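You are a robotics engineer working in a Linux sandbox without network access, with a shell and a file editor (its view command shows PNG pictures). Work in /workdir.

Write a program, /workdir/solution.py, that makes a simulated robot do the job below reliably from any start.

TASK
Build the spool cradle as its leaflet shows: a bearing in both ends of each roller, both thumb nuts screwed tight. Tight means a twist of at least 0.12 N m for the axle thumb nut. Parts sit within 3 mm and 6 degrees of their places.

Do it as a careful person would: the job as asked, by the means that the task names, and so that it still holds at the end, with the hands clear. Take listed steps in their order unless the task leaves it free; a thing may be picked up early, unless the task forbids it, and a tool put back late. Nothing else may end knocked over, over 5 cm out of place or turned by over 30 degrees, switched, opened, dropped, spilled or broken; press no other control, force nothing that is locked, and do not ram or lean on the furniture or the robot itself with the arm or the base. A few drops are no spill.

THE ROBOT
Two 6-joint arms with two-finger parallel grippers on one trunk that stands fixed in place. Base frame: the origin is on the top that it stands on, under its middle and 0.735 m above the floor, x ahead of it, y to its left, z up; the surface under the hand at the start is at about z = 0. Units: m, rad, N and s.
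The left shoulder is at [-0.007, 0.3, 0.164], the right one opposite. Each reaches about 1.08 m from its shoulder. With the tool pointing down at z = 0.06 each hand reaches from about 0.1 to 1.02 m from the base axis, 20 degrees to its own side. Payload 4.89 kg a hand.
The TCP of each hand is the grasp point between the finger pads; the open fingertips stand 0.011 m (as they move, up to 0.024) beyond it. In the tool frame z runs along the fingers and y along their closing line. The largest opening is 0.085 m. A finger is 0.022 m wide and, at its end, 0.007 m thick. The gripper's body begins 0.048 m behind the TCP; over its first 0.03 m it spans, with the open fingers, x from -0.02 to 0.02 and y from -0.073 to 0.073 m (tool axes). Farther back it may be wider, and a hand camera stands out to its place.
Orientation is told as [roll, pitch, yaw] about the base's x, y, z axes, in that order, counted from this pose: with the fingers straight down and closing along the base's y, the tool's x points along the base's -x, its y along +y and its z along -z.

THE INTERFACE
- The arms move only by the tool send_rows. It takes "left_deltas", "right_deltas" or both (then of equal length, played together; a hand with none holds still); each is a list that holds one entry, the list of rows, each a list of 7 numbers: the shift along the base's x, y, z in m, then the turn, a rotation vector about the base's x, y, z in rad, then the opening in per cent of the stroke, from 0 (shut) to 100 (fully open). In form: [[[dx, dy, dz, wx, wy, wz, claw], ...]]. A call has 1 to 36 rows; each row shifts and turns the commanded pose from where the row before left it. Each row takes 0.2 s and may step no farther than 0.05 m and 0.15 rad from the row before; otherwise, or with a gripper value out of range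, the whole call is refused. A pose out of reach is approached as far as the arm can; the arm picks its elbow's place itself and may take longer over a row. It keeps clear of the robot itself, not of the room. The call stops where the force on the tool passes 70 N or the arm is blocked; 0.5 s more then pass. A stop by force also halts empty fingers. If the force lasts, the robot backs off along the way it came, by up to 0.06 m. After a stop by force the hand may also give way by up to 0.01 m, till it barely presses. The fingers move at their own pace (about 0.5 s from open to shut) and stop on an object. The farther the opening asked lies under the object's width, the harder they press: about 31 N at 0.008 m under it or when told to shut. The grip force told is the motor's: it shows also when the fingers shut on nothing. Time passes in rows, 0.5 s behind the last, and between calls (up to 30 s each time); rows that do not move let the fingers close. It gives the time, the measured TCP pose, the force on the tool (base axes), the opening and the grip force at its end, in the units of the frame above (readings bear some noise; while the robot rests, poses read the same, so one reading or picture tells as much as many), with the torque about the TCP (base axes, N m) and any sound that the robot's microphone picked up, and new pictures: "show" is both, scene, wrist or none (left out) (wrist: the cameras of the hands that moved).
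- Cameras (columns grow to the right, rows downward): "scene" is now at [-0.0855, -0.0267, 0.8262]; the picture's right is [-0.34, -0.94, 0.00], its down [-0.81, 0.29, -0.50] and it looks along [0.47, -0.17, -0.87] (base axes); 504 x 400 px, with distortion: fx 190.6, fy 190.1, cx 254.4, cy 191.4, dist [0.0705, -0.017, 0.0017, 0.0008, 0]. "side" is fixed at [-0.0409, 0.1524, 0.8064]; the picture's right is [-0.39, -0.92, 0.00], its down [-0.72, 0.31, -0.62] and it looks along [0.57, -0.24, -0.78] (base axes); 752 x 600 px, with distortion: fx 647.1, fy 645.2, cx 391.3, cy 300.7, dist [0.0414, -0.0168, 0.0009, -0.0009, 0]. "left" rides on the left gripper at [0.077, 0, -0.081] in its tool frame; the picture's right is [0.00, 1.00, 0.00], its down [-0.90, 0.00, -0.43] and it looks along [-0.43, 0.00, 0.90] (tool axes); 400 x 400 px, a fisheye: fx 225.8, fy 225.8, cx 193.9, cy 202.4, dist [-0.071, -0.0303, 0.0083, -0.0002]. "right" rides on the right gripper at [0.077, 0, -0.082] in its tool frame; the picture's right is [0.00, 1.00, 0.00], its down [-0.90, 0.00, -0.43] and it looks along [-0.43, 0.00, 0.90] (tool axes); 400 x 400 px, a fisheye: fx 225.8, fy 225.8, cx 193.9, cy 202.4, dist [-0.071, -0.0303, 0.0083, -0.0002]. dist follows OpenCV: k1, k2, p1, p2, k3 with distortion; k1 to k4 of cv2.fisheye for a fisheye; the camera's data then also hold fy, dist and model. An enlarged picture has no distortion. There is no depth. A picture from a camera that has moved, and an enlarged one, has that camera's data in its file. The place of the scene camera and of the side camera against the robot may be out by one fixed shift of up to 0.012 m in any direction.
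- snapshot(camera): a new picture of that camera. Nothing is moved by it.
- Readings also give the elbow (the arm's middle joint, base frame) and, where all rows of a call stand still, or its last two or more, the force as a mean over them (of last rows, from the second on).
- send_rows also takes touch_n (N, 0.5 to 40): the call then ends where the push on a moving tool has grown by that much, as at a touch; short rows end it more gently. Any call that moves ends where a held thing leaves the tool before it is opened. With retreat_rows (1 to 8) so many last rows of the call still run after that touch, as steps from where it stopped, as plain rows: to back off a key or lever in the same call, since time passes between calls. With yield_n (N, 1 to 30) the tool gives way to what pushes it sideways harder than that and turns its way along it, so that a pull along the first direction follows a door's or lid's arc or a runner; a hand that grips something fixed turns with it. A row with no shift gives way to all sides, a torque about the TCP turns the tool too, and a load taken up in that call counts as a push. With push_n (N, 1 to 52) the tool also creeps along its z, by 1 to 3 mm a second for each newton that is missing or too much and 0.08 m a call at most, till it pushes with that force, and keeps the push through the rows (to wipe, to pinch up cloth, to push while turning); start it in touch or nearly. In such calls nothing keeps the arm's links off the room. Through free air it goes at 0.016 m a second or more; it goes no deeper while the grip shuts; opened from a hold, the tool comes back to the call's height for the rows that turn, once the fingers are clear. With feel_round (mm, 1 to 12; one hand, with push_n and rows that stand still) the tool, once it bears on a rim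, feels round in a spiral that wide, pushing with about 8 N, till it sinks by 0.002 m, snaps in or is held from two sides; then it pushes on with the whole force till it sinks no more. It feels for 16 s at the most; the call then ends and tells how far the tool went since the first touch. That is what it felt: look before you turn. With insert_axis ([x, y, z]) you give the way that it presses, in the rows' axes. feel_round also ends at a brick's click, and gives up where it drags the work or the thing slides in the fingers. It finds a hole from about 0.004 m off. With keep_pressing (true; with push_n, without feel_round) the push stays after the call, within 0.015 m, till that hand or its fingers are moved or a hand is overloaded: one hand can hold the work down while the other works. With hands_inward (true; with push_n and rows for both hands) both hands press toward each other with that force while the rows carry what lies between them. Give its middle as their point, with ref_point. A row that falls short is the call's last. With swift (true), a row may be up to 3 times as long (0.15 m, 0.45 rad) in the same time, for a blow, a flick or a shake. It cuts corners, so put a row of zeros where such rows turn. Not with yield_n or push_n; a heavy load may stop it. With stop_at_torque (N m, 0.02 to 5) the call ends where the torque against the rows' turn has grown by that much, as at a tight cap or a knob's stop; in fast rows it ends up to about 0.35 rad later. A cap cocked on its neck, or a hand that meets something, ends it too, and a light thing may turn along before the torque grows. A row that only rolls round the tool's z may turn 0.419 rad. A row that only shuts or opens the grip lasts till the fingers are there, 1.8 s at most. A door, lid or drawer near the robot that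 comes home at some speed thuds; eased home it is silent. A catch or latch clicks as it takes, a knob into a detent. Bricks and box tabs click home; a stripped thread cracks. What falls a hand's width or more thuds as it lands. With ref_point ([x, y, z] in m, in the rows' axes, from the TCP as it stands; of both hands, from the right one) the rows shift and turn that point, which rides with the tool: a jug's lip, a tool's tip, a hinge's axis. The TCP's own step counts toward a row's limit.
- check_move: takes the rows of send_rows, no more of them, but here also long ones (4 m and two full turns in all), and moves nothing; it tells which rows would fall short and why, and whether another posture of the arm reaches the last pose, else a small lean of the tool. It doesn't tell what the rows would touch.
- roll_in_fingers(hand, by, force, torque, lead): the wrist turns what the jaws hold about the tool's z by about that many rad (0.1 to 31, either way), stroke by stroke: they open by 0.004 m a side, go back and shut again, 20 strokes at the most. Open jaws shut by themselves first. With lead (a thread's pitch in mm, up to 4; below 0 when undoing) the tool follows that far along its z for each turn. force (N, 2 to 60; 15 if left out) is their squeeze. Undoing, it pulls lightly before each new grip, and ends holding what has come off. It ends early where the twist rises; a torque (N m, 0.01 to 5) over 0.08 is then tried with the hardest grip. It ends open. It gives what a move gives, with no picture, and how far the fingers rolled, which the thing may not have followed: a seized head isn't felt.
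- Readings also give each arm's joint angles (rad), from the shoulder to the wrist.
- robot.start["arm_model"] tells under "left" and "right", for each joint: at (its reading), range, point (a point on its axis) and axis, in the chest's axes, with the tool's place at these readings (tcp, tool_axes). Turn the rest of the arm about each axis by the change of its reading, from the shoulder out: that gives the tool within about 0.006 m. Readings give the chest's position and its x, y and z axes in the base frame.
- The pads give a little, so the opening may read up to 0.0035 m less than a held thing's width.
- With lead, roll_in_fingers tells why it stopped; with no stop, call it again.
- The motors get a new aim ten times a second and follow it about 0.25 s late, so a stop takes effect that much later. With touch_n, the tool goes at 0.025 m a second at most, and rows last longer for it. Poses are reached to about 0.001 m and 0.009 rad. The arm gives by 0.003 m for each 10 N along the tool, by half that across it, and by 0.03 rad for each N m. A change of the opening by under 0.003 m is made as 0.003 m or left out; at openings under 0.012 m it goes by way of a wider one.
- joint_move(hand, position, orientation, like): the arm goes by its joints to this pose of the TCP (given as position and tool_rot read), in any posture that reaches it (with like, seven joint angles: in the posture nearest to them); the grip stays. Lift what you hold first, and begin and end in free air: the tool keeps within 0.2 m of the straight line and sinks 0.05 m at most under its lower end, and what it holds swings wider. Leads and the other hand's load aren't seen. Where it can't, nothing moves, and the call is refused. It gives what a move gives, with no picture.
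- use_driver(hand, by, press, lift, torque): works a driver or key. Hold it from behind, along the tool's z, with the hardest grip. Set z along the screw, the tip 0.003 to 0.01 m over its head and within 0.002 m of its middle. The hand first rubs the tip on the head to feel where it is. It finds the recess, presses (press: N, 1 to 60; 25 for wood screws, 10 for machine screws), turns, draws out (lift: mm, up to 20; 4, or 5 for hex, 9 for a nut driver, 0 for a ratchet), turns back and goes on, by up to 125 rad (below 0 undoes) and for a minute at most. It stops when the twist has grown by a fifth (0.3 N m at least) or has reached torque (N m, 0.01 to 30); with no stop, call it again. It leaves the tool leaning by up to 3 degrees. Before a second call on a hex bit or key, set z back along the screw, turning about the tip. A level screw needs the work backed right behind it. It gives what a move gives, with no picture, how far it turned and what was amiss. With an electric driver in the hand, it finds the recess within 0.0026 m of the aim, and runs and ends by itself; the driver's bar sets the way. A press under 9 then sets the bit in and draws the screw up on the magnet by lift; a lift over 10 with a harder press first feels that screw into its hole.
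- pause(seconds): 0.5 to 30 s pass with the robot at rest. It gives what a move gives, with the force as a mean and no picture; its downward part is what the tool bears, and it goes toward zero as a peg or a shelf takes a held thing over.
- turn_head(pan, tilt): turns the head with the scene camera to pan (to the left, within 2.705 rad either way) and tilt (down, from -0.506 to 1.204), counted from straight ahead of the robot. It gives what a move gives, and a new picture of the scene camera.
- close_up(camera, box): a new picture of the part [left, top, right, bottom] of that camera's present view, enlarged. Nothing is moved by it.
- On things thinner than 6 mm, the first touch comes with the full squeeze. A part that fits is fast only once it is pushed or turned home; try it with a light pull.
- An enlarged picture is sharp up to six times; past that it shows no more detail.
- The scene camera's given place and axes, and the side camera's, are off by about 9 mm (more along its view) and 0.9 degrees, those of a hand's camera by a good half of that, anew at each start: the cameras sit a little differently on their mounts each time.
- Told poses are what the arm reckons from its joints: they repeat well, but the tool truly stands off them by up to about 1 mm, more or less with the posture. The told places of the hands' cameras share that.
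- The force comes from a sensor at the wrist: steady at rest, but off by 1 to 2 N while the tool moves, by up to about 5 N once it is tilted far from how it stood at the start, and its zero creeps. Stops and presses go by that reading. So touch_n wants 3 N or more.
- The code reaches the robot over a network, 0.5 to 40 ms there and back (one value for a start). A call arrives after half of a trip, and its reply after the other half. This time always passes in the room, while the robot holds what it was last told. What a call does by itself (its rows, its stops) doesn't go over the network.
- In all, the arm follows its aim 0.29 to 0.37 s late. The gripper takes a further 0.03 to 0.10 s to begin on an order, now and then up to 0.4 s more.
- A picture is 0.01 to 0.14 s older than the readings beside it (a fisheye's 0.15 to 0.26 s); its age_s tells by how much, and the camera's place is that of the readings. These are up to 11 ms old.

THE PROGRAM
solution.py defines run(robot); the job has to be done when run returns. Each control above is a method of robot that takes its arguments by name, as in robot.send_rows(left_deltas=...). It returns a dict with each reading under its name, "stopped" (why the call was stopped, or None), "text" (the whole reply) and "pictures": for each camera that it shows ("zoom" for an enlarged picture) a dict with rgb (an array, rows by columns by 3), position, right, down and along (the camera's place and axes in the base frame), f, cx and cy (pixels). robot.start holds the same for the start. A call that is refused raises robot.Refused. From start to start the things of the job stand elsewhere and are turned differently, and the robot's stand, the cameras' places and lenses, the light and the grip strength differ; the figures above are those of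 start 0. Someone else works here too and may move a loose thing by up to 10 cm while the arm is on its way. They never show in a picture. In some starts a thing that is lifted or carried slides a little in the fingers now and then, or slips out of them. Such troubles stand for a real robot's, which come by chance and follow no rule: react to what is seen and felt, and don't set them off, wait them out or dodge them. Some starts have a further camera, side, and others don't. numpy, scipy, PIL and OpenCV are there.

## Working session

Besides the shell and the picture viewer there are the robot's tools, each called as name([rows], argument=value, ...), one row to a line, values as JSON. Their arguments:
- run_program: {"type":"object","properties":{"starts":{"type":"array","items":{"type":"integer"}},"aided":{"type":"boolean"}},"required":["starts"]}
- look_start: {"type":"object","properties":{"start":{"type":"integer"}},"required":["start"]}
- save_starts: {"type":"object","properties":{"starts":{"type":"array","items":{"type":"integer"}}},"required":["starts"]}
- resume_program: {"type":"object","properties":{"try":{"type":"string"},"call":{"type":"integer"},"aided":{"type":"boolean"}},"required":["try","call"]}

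Start 0 reads:
time: 0.0
left_position: [0.4733, 0.035, 0.2923]
left_tool_rot: [0.0, 0.002, 0.0]
left_ft_force: [0.0, 0.0, 0.0]
left_wrist_torque: [0.0, 0.0, 0.0]
left_opening: 0.0851
left_gripper_force: 0.0
left_joint angles: [0.51, 0.143, 0.0, 1.557, 1.698, 1.571, 0.51]
left_elbow: [0.1091, 0.384, 0.5849]
right_position: [0.6552, -0.4177, 0.29]
right_tool_rot: [0.0, 0.0, 0.0]
right_ft_force: [0.0, 0.0, 0.0]
right_wrist_torque: [0.0, 0.0, 0.0]
right_opening: 0.0851
right_gripper_force: 0.1
right_joint angles: [-0.223, 0.215, 0.0, 1.477, 1.691, 1.571, -0.223]
right_elbow: [0.15, -0.4329, 0.5791]
chest position: [0.0001, -0.0001, 0.1641]
chest axes: [[1.0, 0.0, 0.0], [0.0, 1.0, 0.0], [0.0, 0.0, 1.0]]
head pan, tilt: [-0.344, 1.045]
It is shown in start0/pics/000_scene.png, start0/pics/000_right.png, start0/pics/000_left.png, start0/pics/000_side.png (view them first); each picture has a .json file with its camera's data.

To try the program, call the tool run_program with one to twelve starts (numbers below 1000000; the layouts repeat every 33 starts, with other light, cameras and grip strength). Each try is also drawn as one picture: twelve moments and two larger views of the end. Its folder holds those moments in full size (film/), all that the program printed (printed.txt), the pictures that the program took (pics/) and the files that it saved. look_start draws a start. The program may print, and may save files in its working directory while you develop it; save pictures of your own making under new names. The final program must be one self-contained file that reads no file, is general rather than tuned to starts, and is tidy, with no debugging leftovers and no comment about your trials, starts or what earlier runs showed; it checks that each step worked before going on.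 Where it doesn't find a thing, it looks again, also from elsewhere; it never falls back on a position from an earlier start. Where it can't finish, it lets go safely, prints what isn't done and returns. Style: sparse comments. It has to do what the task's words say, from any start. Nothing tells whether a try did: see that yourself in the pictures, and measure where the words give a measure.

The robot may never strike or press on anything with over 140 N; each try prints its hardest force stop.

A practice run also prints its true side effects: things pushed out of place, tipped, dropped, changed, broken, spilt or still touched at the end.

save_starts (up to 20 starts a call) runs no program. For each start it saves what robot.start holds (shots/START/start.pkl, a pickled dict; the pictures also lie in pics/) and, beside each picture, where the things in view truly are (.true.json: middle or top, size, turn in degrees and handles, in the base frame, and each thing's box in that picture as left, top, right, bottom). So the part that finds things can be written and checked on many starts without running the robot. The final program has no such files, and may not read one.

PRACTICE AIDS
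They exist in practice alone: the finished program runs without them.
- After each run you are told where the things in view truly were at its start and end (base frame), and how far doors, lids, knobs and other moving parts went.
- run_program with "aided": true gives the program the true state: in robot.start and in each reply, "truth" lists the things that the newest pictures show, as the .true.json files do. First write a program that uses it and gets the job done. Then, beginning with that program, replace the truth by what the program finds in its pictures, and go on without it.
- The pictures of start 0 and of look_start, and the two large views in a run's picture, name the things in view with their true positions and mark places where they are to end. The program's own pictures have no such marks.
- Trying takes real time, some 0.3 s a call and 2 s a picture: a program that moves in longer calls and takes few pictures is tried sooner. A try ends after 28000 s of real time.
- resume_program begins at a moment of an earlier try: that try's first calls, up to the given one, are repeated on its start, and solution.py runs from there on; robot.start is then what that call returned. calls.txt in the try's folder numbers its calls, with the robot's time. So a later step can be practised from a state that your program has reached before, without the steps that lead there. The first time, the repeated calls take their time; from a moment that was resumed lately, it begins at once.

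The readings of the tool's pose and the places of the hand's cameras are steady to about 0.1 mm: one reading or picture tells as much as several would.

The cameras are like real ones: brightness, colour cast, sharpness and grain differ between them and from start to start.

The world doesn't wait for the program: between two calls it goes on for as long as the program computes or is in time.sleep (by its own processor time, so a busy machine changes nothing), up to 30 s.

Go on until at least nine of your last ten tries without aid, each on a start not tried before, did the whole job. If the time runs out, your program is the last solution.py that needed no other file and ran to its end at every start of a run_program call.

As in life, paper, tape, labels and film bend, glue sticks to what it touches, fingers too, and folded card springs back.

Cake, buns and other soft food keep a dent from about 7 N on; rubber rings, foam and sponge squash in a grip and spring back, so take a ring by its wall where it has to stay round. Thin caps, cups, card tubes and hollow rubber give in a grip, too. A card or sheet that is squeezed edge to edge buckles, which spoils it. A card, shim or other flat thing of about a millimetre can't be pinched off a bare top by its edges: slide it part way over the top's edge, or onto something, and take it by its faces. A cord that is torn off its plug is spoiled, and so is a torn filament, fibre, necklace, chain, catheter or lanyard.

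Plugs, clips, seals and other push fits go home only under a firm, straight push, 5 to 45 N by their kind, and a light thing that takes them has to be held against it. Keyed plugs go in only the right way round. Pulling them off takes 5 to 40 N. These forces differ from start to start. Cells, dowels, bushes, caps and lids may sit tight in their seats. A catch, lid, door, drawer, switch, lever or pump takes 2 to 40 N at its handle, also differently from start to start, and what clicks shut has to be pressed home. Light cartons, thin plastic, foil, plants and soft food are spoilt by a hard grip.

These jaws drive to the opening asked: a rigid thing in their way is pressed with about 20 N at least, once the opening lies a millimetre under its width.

```bash
cd /workdir; ls -laR . | head -50; cat start0/pics/*.json; nproc; free -g; python3 -c "import cv2, numpy, scipy; print(cv2.__version__, numpy.__version__, scipy.__version__)"; pip list 2>/dev/null
```

```text
.:
total 16
drwxr-xr-x  4 agent agent 4096 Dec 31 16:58 .
drwxr-xr-x 22 root  root  4096 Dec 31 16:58 ..
drwxr-xr-x  2 agent agent 4096 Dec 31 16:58 pics
drwxr-xr-x  3 agent agent 4096 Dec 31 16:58 start0

./pics:
total 8
drwxr-xr-x 2 agent agent 4096 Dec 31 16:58 .
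drwxr-xr-x 4 agent agent 4096 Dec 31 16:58 ..

./start0:
total 12
drwxr-xr-x 3 agent agent 4096 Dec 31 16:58 .
drwxr-xr-x 4 agent agent 4096 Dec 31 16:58 ..
drwxr-xr-x 2 agent agent 4096 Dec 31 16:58 pics

./start0/pics:
total 1464
drwxr-xr-x 2 agent agent   4096 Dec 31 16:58 .
drwxr-xr-x 3 agent agent   4096 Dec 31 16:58 ..
-rw-r--r-- 1 agent agent    270 Jan  1  1970 000_left.json
-rw-r--r-- 1 agent agent 235725 Jan  1  1970 000_left.png
-rw-r--r-- 1 agent agent    264 Jan  1  1970 000_right.json
-rw-r--r-- 1 agent agent 228016 Jan  1  1970 000_right.png
-rw-r--r-- 1 agent agent    278 Jan  1  1970 000_scene.json
-rw-r--r-- 1 agent agent 299980 Jan  1  1970 000_scene.png
-rw-r--r-- 1 agent agent    277 Jan  1  1970 000_side.json
-rw-r--r-- 1 agent agent 701685 Jan  1  1970 000_side.png
{"position": [0.3961, 0.0344, 0.3741], "right": [-0.0004, 1.0, 0.0003], "down": [0.903, 0.0003, 0.4297], "along": [0.4297, 0.0004, -0.903], "f": 225.8, "cx": 193.9, "cy": 202.4, "fy": 225.8, "dist": [-0.071, -0.0303, 0.0083, -0.0002], "model": "fisheye", "age_s": 0.215}{"position": [0.5783, -0.4183, 0.3714], "right": [0.0, 1.0, 0.0], "down": [0.9025, -0.0001, 0.4306], "along": [0.4306, 0.0, -0.9025], "f": 225.8, "cx": 193.9, "cy": 202.4, "fy": 225.8, "dist": [-0.071, -0.0303, 0.0083, -0.0002], "model": "fisheye", "age_s": 0.195}{"position": [-0.0855, -0.0267, 0.8262], "right": [-0.3369, -0.9415, 0.0], "down": [-0.8147, 0.2916, -0.5012], "along": [0.4719, -0.1689, -0.8653], "f": 190.6, "cx": 254.4, "cy": 191.4, "fy": 190.1, "dist": [0.0705, -0.017, 0.0017, 0.0008, 0], "model": "radial", "age_s": 0.033}{"position": [-0.0409, 0.1524, 0.8064], "right": [-0.3921, -0.9199, 0.0], "down": [-0.7202, 0.307, -0.6222], "along": [0.5723, -0.244, -0.7829], "f": 647.1, "cx": 391.3, "cy": 300.7, "fy": 645.2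, "dist": [0.0414, -0.0168, 0.0009, -0.0009, 0], "model": "radial", "age_s": 0.097}2
               total        used        free      shared  buff/cache   available
Mem:               3           0           3           0           0           3
Swap:              0           0           0
4.12.0 2.3.5 1.16.1
```

View /workdir/start0/pics/000_scene.png

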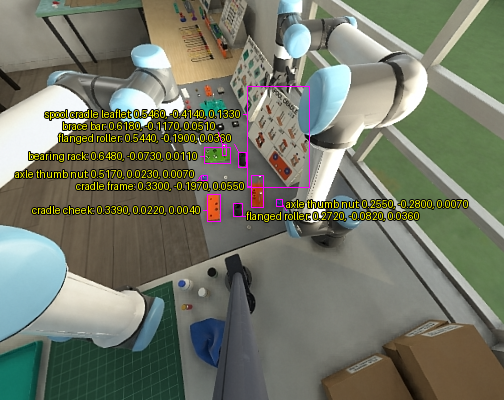

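View /workdir/start0/pics/000_side.png

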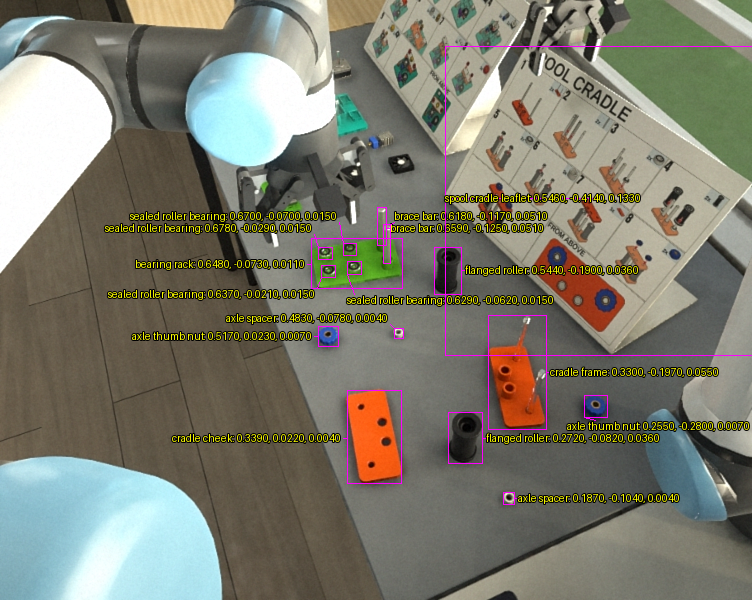

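View /workdir/start0/pics/000_left.png

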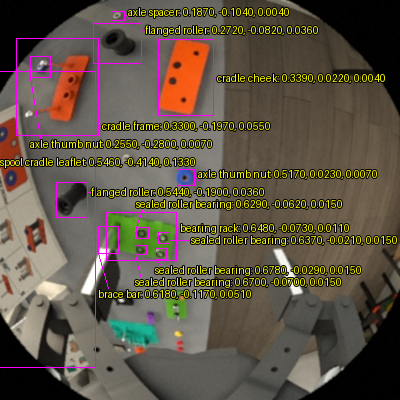

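View /workdir/start0/pics/000_right.png

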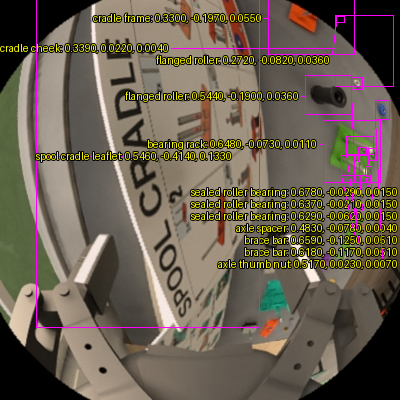

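save_starts(starts=[0,1,2,3,4,5,6,7,8,9,10,11])

```text
shots/0: start.pkl, pics/000_scene.true.json, pics/000_right.true.json, pics/000_left.true.json, pics/000_side.true.json
shots/1: start.pkl, pics/000_scene.true.json, pics/000_right.true.json, pics/000_left.true.json, pics/000_side.true.json
shots/2: start.pkl, pics/000_scene.true.json, pics/000_right.true.json, pics/000_left.true.json, pics/000_side.true.json
shots/3: start.pkl, pics/000_scene.true.json, pics/000_right.true.json, pics/000_left.true.json, pics/000_side.true.json
shots/4: start.pkl, pics/000_scene.true.json, pics/000_right.true.json, pics/000_left.true.json, pics/000_side.true.json
shots/5: start.pkl, pics/000_scene.true.json, pics/000_right.true.json, pics/000_left.true.json, pics/000_side.true.json
shots/6: start.pkl, pics/000_scene.true.json, pics/000_right.true.json, pics/000_left.true.json, pics/000_side.true.json
shots/7: start.pkl, pics/000_scene.true.json, pics/000_right.true.json, pics/000_left.true.json, pics/000_side.true.json
shots/8: start.pkl, pics/000_scene.true.json, pics/000_right.true.json, pics/000_left.true.json, pics/000_side.true.json
shots/9: start.pkl, pics/000_scene.true.json, pics/000_right.true.json, pics/000_left.true.json, pics/000_side.true.json
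shots/10: start.pkl, pics/000_scene.true.json, pics/000_right.true.json, pics/000_left.true.json, pics/000_side.true.json
shots/11: start.pkl, pics/000_scene.true.json, pics/000_right.true.json, pics/000_left.true.json, pics/000_side.true.json
```

look_start(start=1)

```text
time: 0.0
left_position: [0.4673, 0.0802, 0.3427]
left_tool_rot: [0.0, -0.001, -0.002]
left_ft_force: [0.0, 0.0, 0.0]
left_wrist_torque: [0.0, 0.0, 0.0]
left_opening: 0.0852
left_gripper_force: 0.0
left_joint angles: [0.44, 0.049, 0.0, 1.531, 1.581, 1.573, 0.44]
left_elbow: [0.0762, 0.405, 0.5888]
right_position: [0.4727, -0.4327, 0.3064]
right_tool_rot: [0.0, -0.002, -0.002]
right_ft_force: [0.0, 0.0, 0.0]
right_wrist_torque: [0.0, 0.0, 0.0]
right_opening: 0.0852
right_gripper_force: 0.0
right_joint angles: [-0.361, -0.239, 0.0, 1.883, 1.646, 1.571, -0.36]
right_elbow: [-0.032, -0.3781, 0.577]
chest position: [-0.0001, -0.0001, 0.1641]
chest axes: [[1.0, 0.0, 0.0], [0.0, 1.0, 0.0], [0.0, 0.0, 1.0]]
head pan, tilt: [-0.093, 1.04]
pictures: runs/002_start1/pics/000_scene.png, runs/002_start1/pics/000_right.png, runs/002_start1/pics/000_left.png, runs/002_start1/pics/000_side.png
```

```bash
cd /workdir; cat shots/0/pics/000_side.true.json; echo; python3 -c "
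import pickle
d=pickle.load(open('shots/0/start.pkl','rb'))
for k,v in d.items():
    if k=='pictures':
        for c,p in v.items(): print(c,{a:(b if a!='rgb' else b.shape) for a,b in p.items()})
    else: print(k,':',v)
"; ls shots/0/pics
```

```text
{"time_s": 0.0, "things": [{"name": "cradle frame", "centre": [0.33, -0.197, 0.055], "size": [0.132, 0.056, 0.11], "yaw": 162.0, "tilt": 0, "foot_top_z": [0.0, 0.11], "box": [488, 315, 546, 429]}, {"name": "sealed roller bearing", "centre": [0.678, -0.029, 0.015], "size": [0.022, 0.022, 0.007], "yaw": 169.0, "tilt": 0, "foot_top_z": [0.011, 0.018], "box": [318, 247, 332, 259]}, {"name": "sealed roller bearing", "centre": [0.637, -0.021, 0.015], "size": [0.022, 0.022, 0.007], "yaw": 169.0, "tilt": 0, "foot_top_z": [0.011, 0.018], "box": [321, 265, 335, 277]}, {"name": "sealed roller bearing", "centre": [0.67, -0.07, 0.015], "size": [0.022, 0.022, 0.007], "yaw": 169.0, "tilt": 0, "foot_top_z": [0.011, 0.018], "box": [343, 243, 356, 255]}, {"name": "sealed roller bearing", "centre": [0.629, -0.062, 0.015], "size": [0.022, 0.022, 0.007], "yaw": 169.0, "tilt": 0, "foot_top_z": [0.011, 0.018], "box": [347, 261, 361, 274]}, {"name": "flanged roller", "centre": [0.272, -0.082, 0.036], "size": [0.038, 0.038, 0.072], "yaw": -114.0, "tilt": 0, "foot_top_z": [0.0, 0.072], "box": [448, 412, 482, 463]}, {"name": "axle spacer", "centre": [0.483, -0.078, 0.004], "size": [0.014, 0.012, 0.008], "yaw": 151.0, "tilt": 0, "foot_top_z": [0.0, 0.008], "box": [394, 328, 403, 338]}, {"name": "brace bar", "centre": [0.659, -0.125, 0.051], "size": [0.012, 0.012, 0.091], "yaw": 169.0, "tilt": 0, "foot_top_z": [0.005, 0.096], "box": [377, 207, 386, 245]}, {"name": "flanged roller", "centre": [0.544, -0.19, 0.036], "size": [0.038, 0.038, 0.072], "yaw":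 123.0, "tilt": 0, "foot_top_z": [0.0, 0.072], "box": [434, 247, 461, 294]}, {"name": "axle spacer", "centre": [0.187, -0.104, 0.004], "size": [0.014, 0.012, 0.008], "yaw": 37.0, "tilt": 0, "foot_top_z": [0.0, 0.008], "box": [503, 492, 514, 504]}, {"name": "brace bar", "centre": [0.618, -0.117, 0.051], "size": [0.012, 0.012, 0.091], "yaw": 169.0, "tilt": 0, "foot_top_z": [0.005, 0.096], "box": [383, 224, 390, 263]}, {"name": "cradle cheek", "centre": [0.339, 0.022, 0.004], "size": [0.132, 0.056, 0.008], "yaw": -13.0, "tilt": 0, "foot_top_z": [0.0, 0.008], "box": [347, 390, 401, 483]}, {"name": "axle thumb nut", "centre": [0.517, 0.023, 0.007], "size": [0.029, 0.029, 0.014], "yaw": -107.0, "tilt": 0, "foot_top_z": [0.0, 0.014], "box": [318, 326, 338, 346]}, {"name": "axle thumb nut", "centre": [0.255, -0.28, 0.007], "size": [0.029, 0.029, 0.014], "yaw": 3.0, "tilt": 0, "foot_top_z": [0.0, 0.014], "box": [584, 395, 607, 417]}, {"name": "spool cradle leaflet", "centre": [0.546, -0.414, 0.133], "size": [0.42, 0.193, 0.265], "yaw": -170.0, "tilt": 0, "foot_top_z": [0.0, 0.265], "box": [445, 46, 754, 355]}, {"name": "bearing rack", "centre": [0.648, -0.073, 0.011], "size": [0.088, 0.142, 0.021], "yaw": 169.0, "tilt": 0, "foot_top_z": [0.0, 0.021], "box": [311, 238, 402, 288]}]}
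stopped : None
text : time: 0.0
left_position: [0.4733, 0.035, 0.2923]
left_tool_rot: [0.0, 0.002, 0.0]
left_ft_force: [0.0, 0.0, 0.0]
left_wrist_torque: [0.0, 0.0, 0.0]
left_opening: 0.0851
left_gripper_force: 0.0
left_joint angles: [0.51, 0.143, 0.0, 1.557, 1.698, 1.571, 0.51]
left_elbow: [0.1091, 0.384, 0.5849]
right_position: [0.6552, -0.4177, 0.29]
right_tool_rot: [0.0, 0.0, 0.0]
right_ft_force: [0.0, 0.0, 0.0]
right_wrist_torque: [0.0, 0.0, 0.0]
right_opening: 0.0851
right_gripper_force: 0.1
right_joint angles: [-0.223, 0.215, 0.0, 1.477, 1.691, 1.571, -0.223]
right_elbow: [0.15, -0.4329, 0.5791]
chest position: [0.0001, -0.0001, 0.1641]
chest axes: [[1.0, 0.0, 0.0], [0.0, 1.0, 0.0], [0.0, 0.0, 1.0]]
head pan, tilt: [-0.344, 1.045]
time : 0.0
left_position : [0.4733, 0.035, 0.2923]
left_tool_rot : [0.0, 0.002, 0.0]
left_ft_force : [0.0, 0.0, 0.0]
left_wrist_torque : [0.0, 0.0, 0.0]
left_opening : 0.0851
left_gripper_force : 0.0
left_joint angles : [0.51, 0.143, 0.0, 1.557, 1.698, 1.571, 0.51]
left_elbow : [0.1091, 0.384, 0.5849]
right_position : [0.6552, -0.4177, 0.29]
right_tool_rot : [0.0, 0.0, 0.0]
right_ft_force : [0.0, 0.0, 0.0]
right_wrist_torque : [0.0, 0.0, 0.0]
right_opening : 0.0851
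right_gripper_force : 0.1
right_joint angles : [-0.223, 0.215, 0.0, 1.477, 1.691, 1.571, -0.223]
right_elbow : [0.15, -0.4329, 0.5791]
chest position : [0.0001, -0.0001, 0.1641]
chest axes : [[1.0, 0.0, 0.0], [0.0, 1.0, 0.0], [0.0, 0.0, 1.0]]
head pan, tilt : [-0.344, 1.045]
scene {'position': array([-0.0855, -0.0267,  0.8262]), 'right': array([-0.3369, -0.9415,  0.    ]), 'down': array([-0.8147,  0.2916, -0.5012]), 'along': array([ 0.4719, -0.1689, -0.8653]), 'f': 190.6, 'cx': 254.4, 'cy': 191.4, 'fy': 190.1, 'dist': array([ 0.0705, -0.017 ,  0.0017,  0.0008,  0.    ]), 'model': 'radial', 'age_s': 0.033, 'rgb': (400, 504, 3)}
right {'position': array([ 0.5783, -0.4183,  0.3714]), 'right': array([0., 1., 0.]), 'down': array([ 9.025e-01, -1.000e-04,  4.306e-01]), 'along': array([ 0.4306,  0.    , -0.9025]), 'f': 225.8, 'cx': 193.9, 'cy': 202.4, 'fy': 225.8, 'dist': array([-0.071 , -0.0303,  0.0083, -0.0002]), 'model': 'fisheye', 'age_s': 0.195, 'rgb': (400, 400, 3)}
left {'position': array([0.3961, 0.0344, 0.3741]), 'right': array([-4.e-04,  1.e+00,  3.e-04]), 'down': array([9.030e-01, 3.000e-04, 4.297e-01]), 'along': array([ 4.297e-01,  4.000e-04, -9.030e-01]), 'f': 225.8, 'cx': 193.9, 'cy': 202.4, 'fy': 225.8, 'dist': array([-0.071 , -0.0303,  0.0083, -0.0002]), 'model': 'fisheye', 'age_s': 0.215, 'rgb': (400, 400, 3)}
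side {'position': array([-0.0409,  0.1524,  0.8064]), 'right': array([-0.3921, -0.9199,  0.    ]), 'down': array([-0.7202,  0.307 , -0.6222]), 'along': array([ 0.5723, -0.244 , -0.7829]), 'f': 647.1, 'cx': 391.3, 'cy': 300.7, 'fy': 645.2, 'dist': array([ 0.0414, -0.0168,  0.0009, -0.0009,  0.    ]), 'model': 'radial', 'age_s': 0.097, 'rgb': (600, 752, 3)}
arm_model : {'left': {'at': [0.51033, 0.14224, 0.0, 1.55666, 1.69786, 1.57062, 0.51033], 'range': [[-2.96706, 2.96706], [-1.65806, 1.95477], [0.0, 0.0], [0.03491, 2.86234], [-1.15192, 4.76475], [-2.96706, 2.96706], [-3.05433, 3.05433]], 'point': [[0.06, 0.42, 0.0], [-0.0074, 0.2996, 0.0], [-0.0074, 0.2996, 0.0], [0.1092, 0.3845, 0.4207], [0.4484, 0.1946, 0.3707], [0.3864, 0.0837, 0.3707], [0.4736, 0.0349, 0.2706]], 'axis': [[0.0, 0.0, -1.0], [0.4884, 0.8726, 0.0], [0.0, 0.0, 0.0], [0.4884, 0.8726, 0.0], [-0.4884, -0.8726, 0.0], [0.8726, -0.4884, -0.001], [0.0009, -0.0003, 1.0]], 'slides': [False, False, False, False, False, False, False], 'tcp': [0.4734, 0.035, 0.1285], 'tool_axes': [[-1.0, 0.0, 0.0009], [0.0, 1.0, 0.0003], [-0.0009, 0.0003, -1.0]]}, 'right': {'at': [-0.2234, 0.21537, 0.0, 1.47602, 1.69175, 1.57097, -0.22305], 'range': [[-2.96706, 2.96706], [-1.65806, 1.95477], [0.0, 0.0], [0.03491, 2.86234], [-1.15192, 4.76475], [-2.96706, 2.96706], [-3.05433, 3.05433]], 'point': [[0.06, -0.42, 0.0], [0.0906, -0.2854, 0.0], [0.0906, -0.2854, 0.0], [0.1501, -0.4333, 0.4152], [0.5296, -0.5195, 0.3681], [0.5577, -0.3956, 0.3681], [0.6553, -0.4178, 0.2681]], 'axis': [[0.0, 0.0, 1.0], [0.2215, 0.9752, 0.0], [0.0, 0.0, 0.0], [0.2215, 0.9752, 0.0], [-0.2215, -0.9752, 0.0], [-0.9752, 0.2215, -0.0003], [0.0003, -0.0002, -1.0]], 'slides': [False, False, False, False, False, False, False], 'tcp': [0.6553, -0.4178, 0.126], 'tool_axes':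 [[-1.0, 0.0004, -0.0003], [0.0004, 1.0, -0.0002], [0.0003, -0.0002, -1.0]]}}
000_left.json
000_left.png
000_left.true.json
000_right.json
000_right.png
000_right.true.json
000_scene.json
000_scene.png
000_scene.true.json
000_side.json
000_side.png
000_side.true.json
```

View /workdir/runs/002_start1/pics/000_side.png

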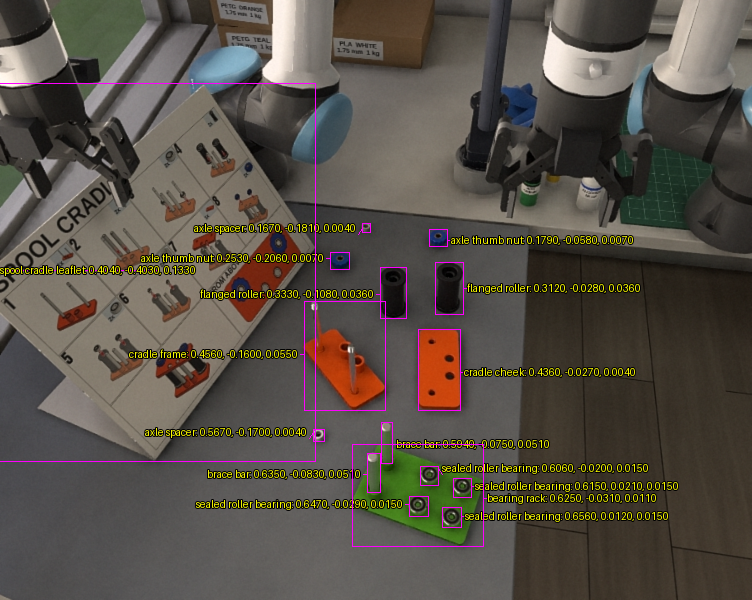

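View /workdir/shots/0/pics/000_side.png

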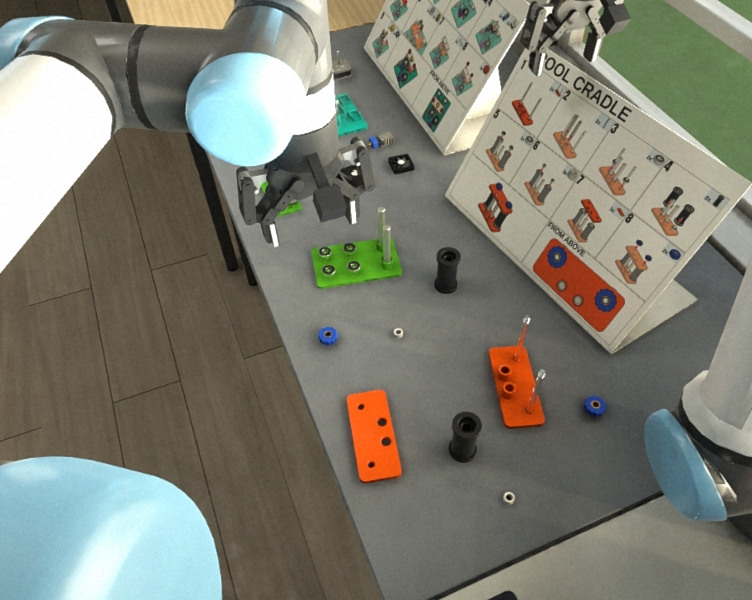

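```bash
cd /workdir; cat > solution.py <<'EOF'
import numpy as np
def run(robot):
    for box in ([445,46,752,355],[480,60,620,180],[580,120,720,260],[460,140,600,280],[520,220,680,350],[480,305,610,435],[300,200,420,300],[340,385,500,490],[470,470,550,530]):
        r=robot.close_up(camera="side", box=box)
        p=r["pictures"]["zoom"]
        print({k:(v if k!='rgb' else v.shape) for k,v in p.items()})
        print(r["text"])
EOF
```

```text
(no output)
```

run_program(starts=[0], aided=true)

```text
start 0: the program ran to its end; ended at 0 s after 9 calls; force stops 0; side effects: none; picture: runs/003_start0/film.png
truly, at the start (base frame, m): cradle frame middle [0.33, -0.197, 0.055], turned 162.0 degrees; sealed roller bearing middle [0.678, -0.029, 0.015], turned 169.0 degrees; sealed roller bearing middle [0.637, -0.021, 0.015], turned 169.0 degrees; sealed roller bearing middle [0.67, -0.07, 0.015], turned 169.0 degrees; sealed roller bearing middle [0.629, -0.062, 0.015], turned 169.0 degrees; flanged roller middle [0.272, -0.082, 0.036], turned -114.0 degrees; axle spacer middle [0.483, -0.078, 0.004], turned 151.0 degrees; brace bar middle [0.659, -0.125, 0.051], turned 169.0 degrees; flanged roller middle [0.544, -0.19, 0.036], turned 123.0 degrees; axle spacer middle [0.187, -0.104, 0.004], turned 37.0 degrees; brace bar middle [0.618, -0.117, 0.051], turned 169.0 degrees; cradle cheek middle [0.339, 0.022, 0.004], turned -13.0 degrees; axle thumb nut middle [0.517, 0.023, 0.007], turned -107.0 degrees; axle thumb nut middle [0.255, -0.28, 0.007], turned 3.0 degrees; spool cradle leaflet middle [0.546, -0.414, 0.133], turned -170.0 degrees; bearing rack middle [0.648, -0.073, 0.011], turned 169.0 degrees
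truly, at the end (base frame, m): cradle frame middle [0.33, -0.197, 0.055], turned 162.0 degrees; sealed roller bearing middle [0.678, -0.029, 0.015], turned 169.0 degrees; sealed roller bearing middle [0.637, -0.021, 0.015], turned 169.0 degrees; sealed roller bearing middle [0.67, -0.07, 0.015], turned 169.0 degrees; sealed roller bearing middle [0.629, -0.062, 0.015], turned 169.0 degrees; flanged roller middle [0.272, -0.082, 0.036], turned -114.0 degrees; axle spacer middle [0.483, -0.078, 0.004], turned 151.0 degrees; brace bar middle [0.659, -0.125, 0.051], turned 169.0 degrees; flanged roller middle [0.544, -0.19, 0.036], turned 123.0 degrees; axle spacer middle [0.187, -0.104, 0.004], turned 37.0 degrees; brace bar middle [0.618, -0.117, 0.051], turned 169.0 degrees; cradle cheek middle [0.339, 0.022, 0.004], turned -13.0 degrees; axle thumb nut middle [0.517, 0.023, 0.007], turned -107.0 degrees; axle thumb nut middle [0.255, -0.28, 0.007], turned 3.0 degrees; spool cradle leaflet middle [0.546, -0.414, 0.133], turned -170.0 degrees; bearing rack middle [0.648, -0.073, 0.011], turned 169.0 degrees
 times; it has an f, cx and cy of its own
{'position': array([-0.0409,  0.1524,  0.8064]), 'right': array([-0.3921, -0.9199,  0.    ]), 'down': array([-0.7202,  0.307 , -0.6222]), 'along': array([ 0.5723, -0.244 , -0.7829]), 'f': 3236.7, 'cx': -414.3, 'cy': 1201.7, 'age_s': 0.043, 'rgb': (599, 752, 3)}
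5.00 times; it has an f, cx and cy of its own
{'position': array([-0.0409,  0.1524,  0.8064]), 'right': array([-0.3921, -0.9199,  0.    ]), 'down': array([-0.7202,  0.307 , -0.6222]), 'along': array([ 0.5723, -0.244 , -0.7829]), 'f': 2774.0, 'cx': -725.7, 'cy': 773.0, 'age_s': 0.073, 'rgb': (599, 752, 3)}
4.29 times; it has an f, cx and cy of its own
{'position': array([-0.0409,  0.1524,  0.8064]), 'right': array([-0.3921, -0.9199,  0.    ]), 'down': array([-0.7202,  0.307 , -0.6222]), 'along': array([ 0.5723, -0.244 , -0.7829]), 'f': 2765.9, 'cx': -215.3, 'cy': 687.5, 'age_s': 0.093, 'rgb': (599, 752, 3)}
4.27 times; it has an f, cx and cy of its own
{'position': array([-0.0409,  0.1524,  0.8064]), 'right': array([-0.3921, -0.9199,  0.    ]), 'down': array([-0.7202,  0.307 , -0.6222]), 'along': array([ 0.5723, -0.244 , -0.7829]), 'f': 2979.1, 'cx': -580.2, 'cy': 371.9, 'age_s': 0.056, 'rgb': (599, 752, 3)}
4.60 times; it has an f, cx and cy of its own
{'position': array([-0.0409,  0.1524,  0.8064]), 'right': array([-0.3921, -0.9199,  0.    ]), 'down': array([-0.7202,  0.307 , -0.6222]), 'along': array([ 0.5723, -0.244 , -0.7829]), 'f': 2979.1, 'cx': -329.5, 'cy': -19.4, 'age_s': 0.086, 'rgb': (599, 752, 3)}
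4.60 times; it has an f, cx and cy of its own
{'position': array([-0.0409,  0.1524,  0.8064]), 'right': array([-0.3921, -0.9199,  0.    ]), 'down': array([-0.7202,  0.307 , -0.6222]), 'along': array([ 0.5723, -0.244 , -0.7829]), 'f': 3868.7, 'cx': 562.6, 'cy': 603.4, 'age_s': 0.059, 'rgb': (599, 752, 3)}
5.98 times; it has an f, cx and cy of its own
{'position': array([-0.0409,  0.1524,  0.8064]), 'right': array([-0.3921, -0.9199,  0.    ]), 'down': array([-0.7202,  0.307 , -0.6222]), 'along': array([ 0.5723, -0.244 , -0.7829]), 'f': 3046.8, 'cx': 241.0, 'cy': -344.2, 'age_s': 0.079, 'rgb': (599, 752, 3)}
4.71 times; it has an f, cx and cy of its own
{'position': array([-0.0409,  0.1524,  0.8064]), 'right': array([-0.3921, -0.9199,  0.    ]), 'down': array([-0.7202,  0.307 , -0.6222]), 'along': array([ 0.5723, -0.244 , -0.7829]), 'f': 6109.3, 'cx': -739.7, 'cy': -1576.3, 'age_s': 0.042, 'rgb': (599, 752, 3)}
9.44 times; it has an f, cx and cy of its own
```

```bash
cd /workdir; ls -R runs/003_start0; cat runs/003_start0/calls.txt
```

```text
runs/003_start0:
calls.txt
film
film.png
pics
printed.txt
solution.py

runs/003_start0/film:
00_0s.png
01_0s.png
02_0s.png
03_0s.png
04_0s.png
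05_0s.png
06_0s.png
07_0s.png
08_0s.png
09_0s.png
10_0s.png
11_0s.png

runs/003_start0/pics:
000_left.json
000_left.png
000_right.json
000_right.png
000_scene.json
000_scene.png
000_side.json
000_side.png
001_zoom.json
001_zoom.png
002_zoom.json
002_zoom.png
003_zoom.json
003_zoom.png
004_zoom.json
004_zoom.png
005_zoom.json
005_zoom.png
006_zoom.json
006_zoom.png
007_zoom.json
007_zoom.png
008_zoom.json
008_zoom.png
009_zoom.json
009_zoom.png
1 0.0 s close_up
2 0.1 s close_up
3 0.1 s close_up
4 0.1 s close_up
5 0.2 s close_up
6 0.2 s close_up
7 0.2 s close_up
8 0.2 s close_up
9 0.3 s close_up
```

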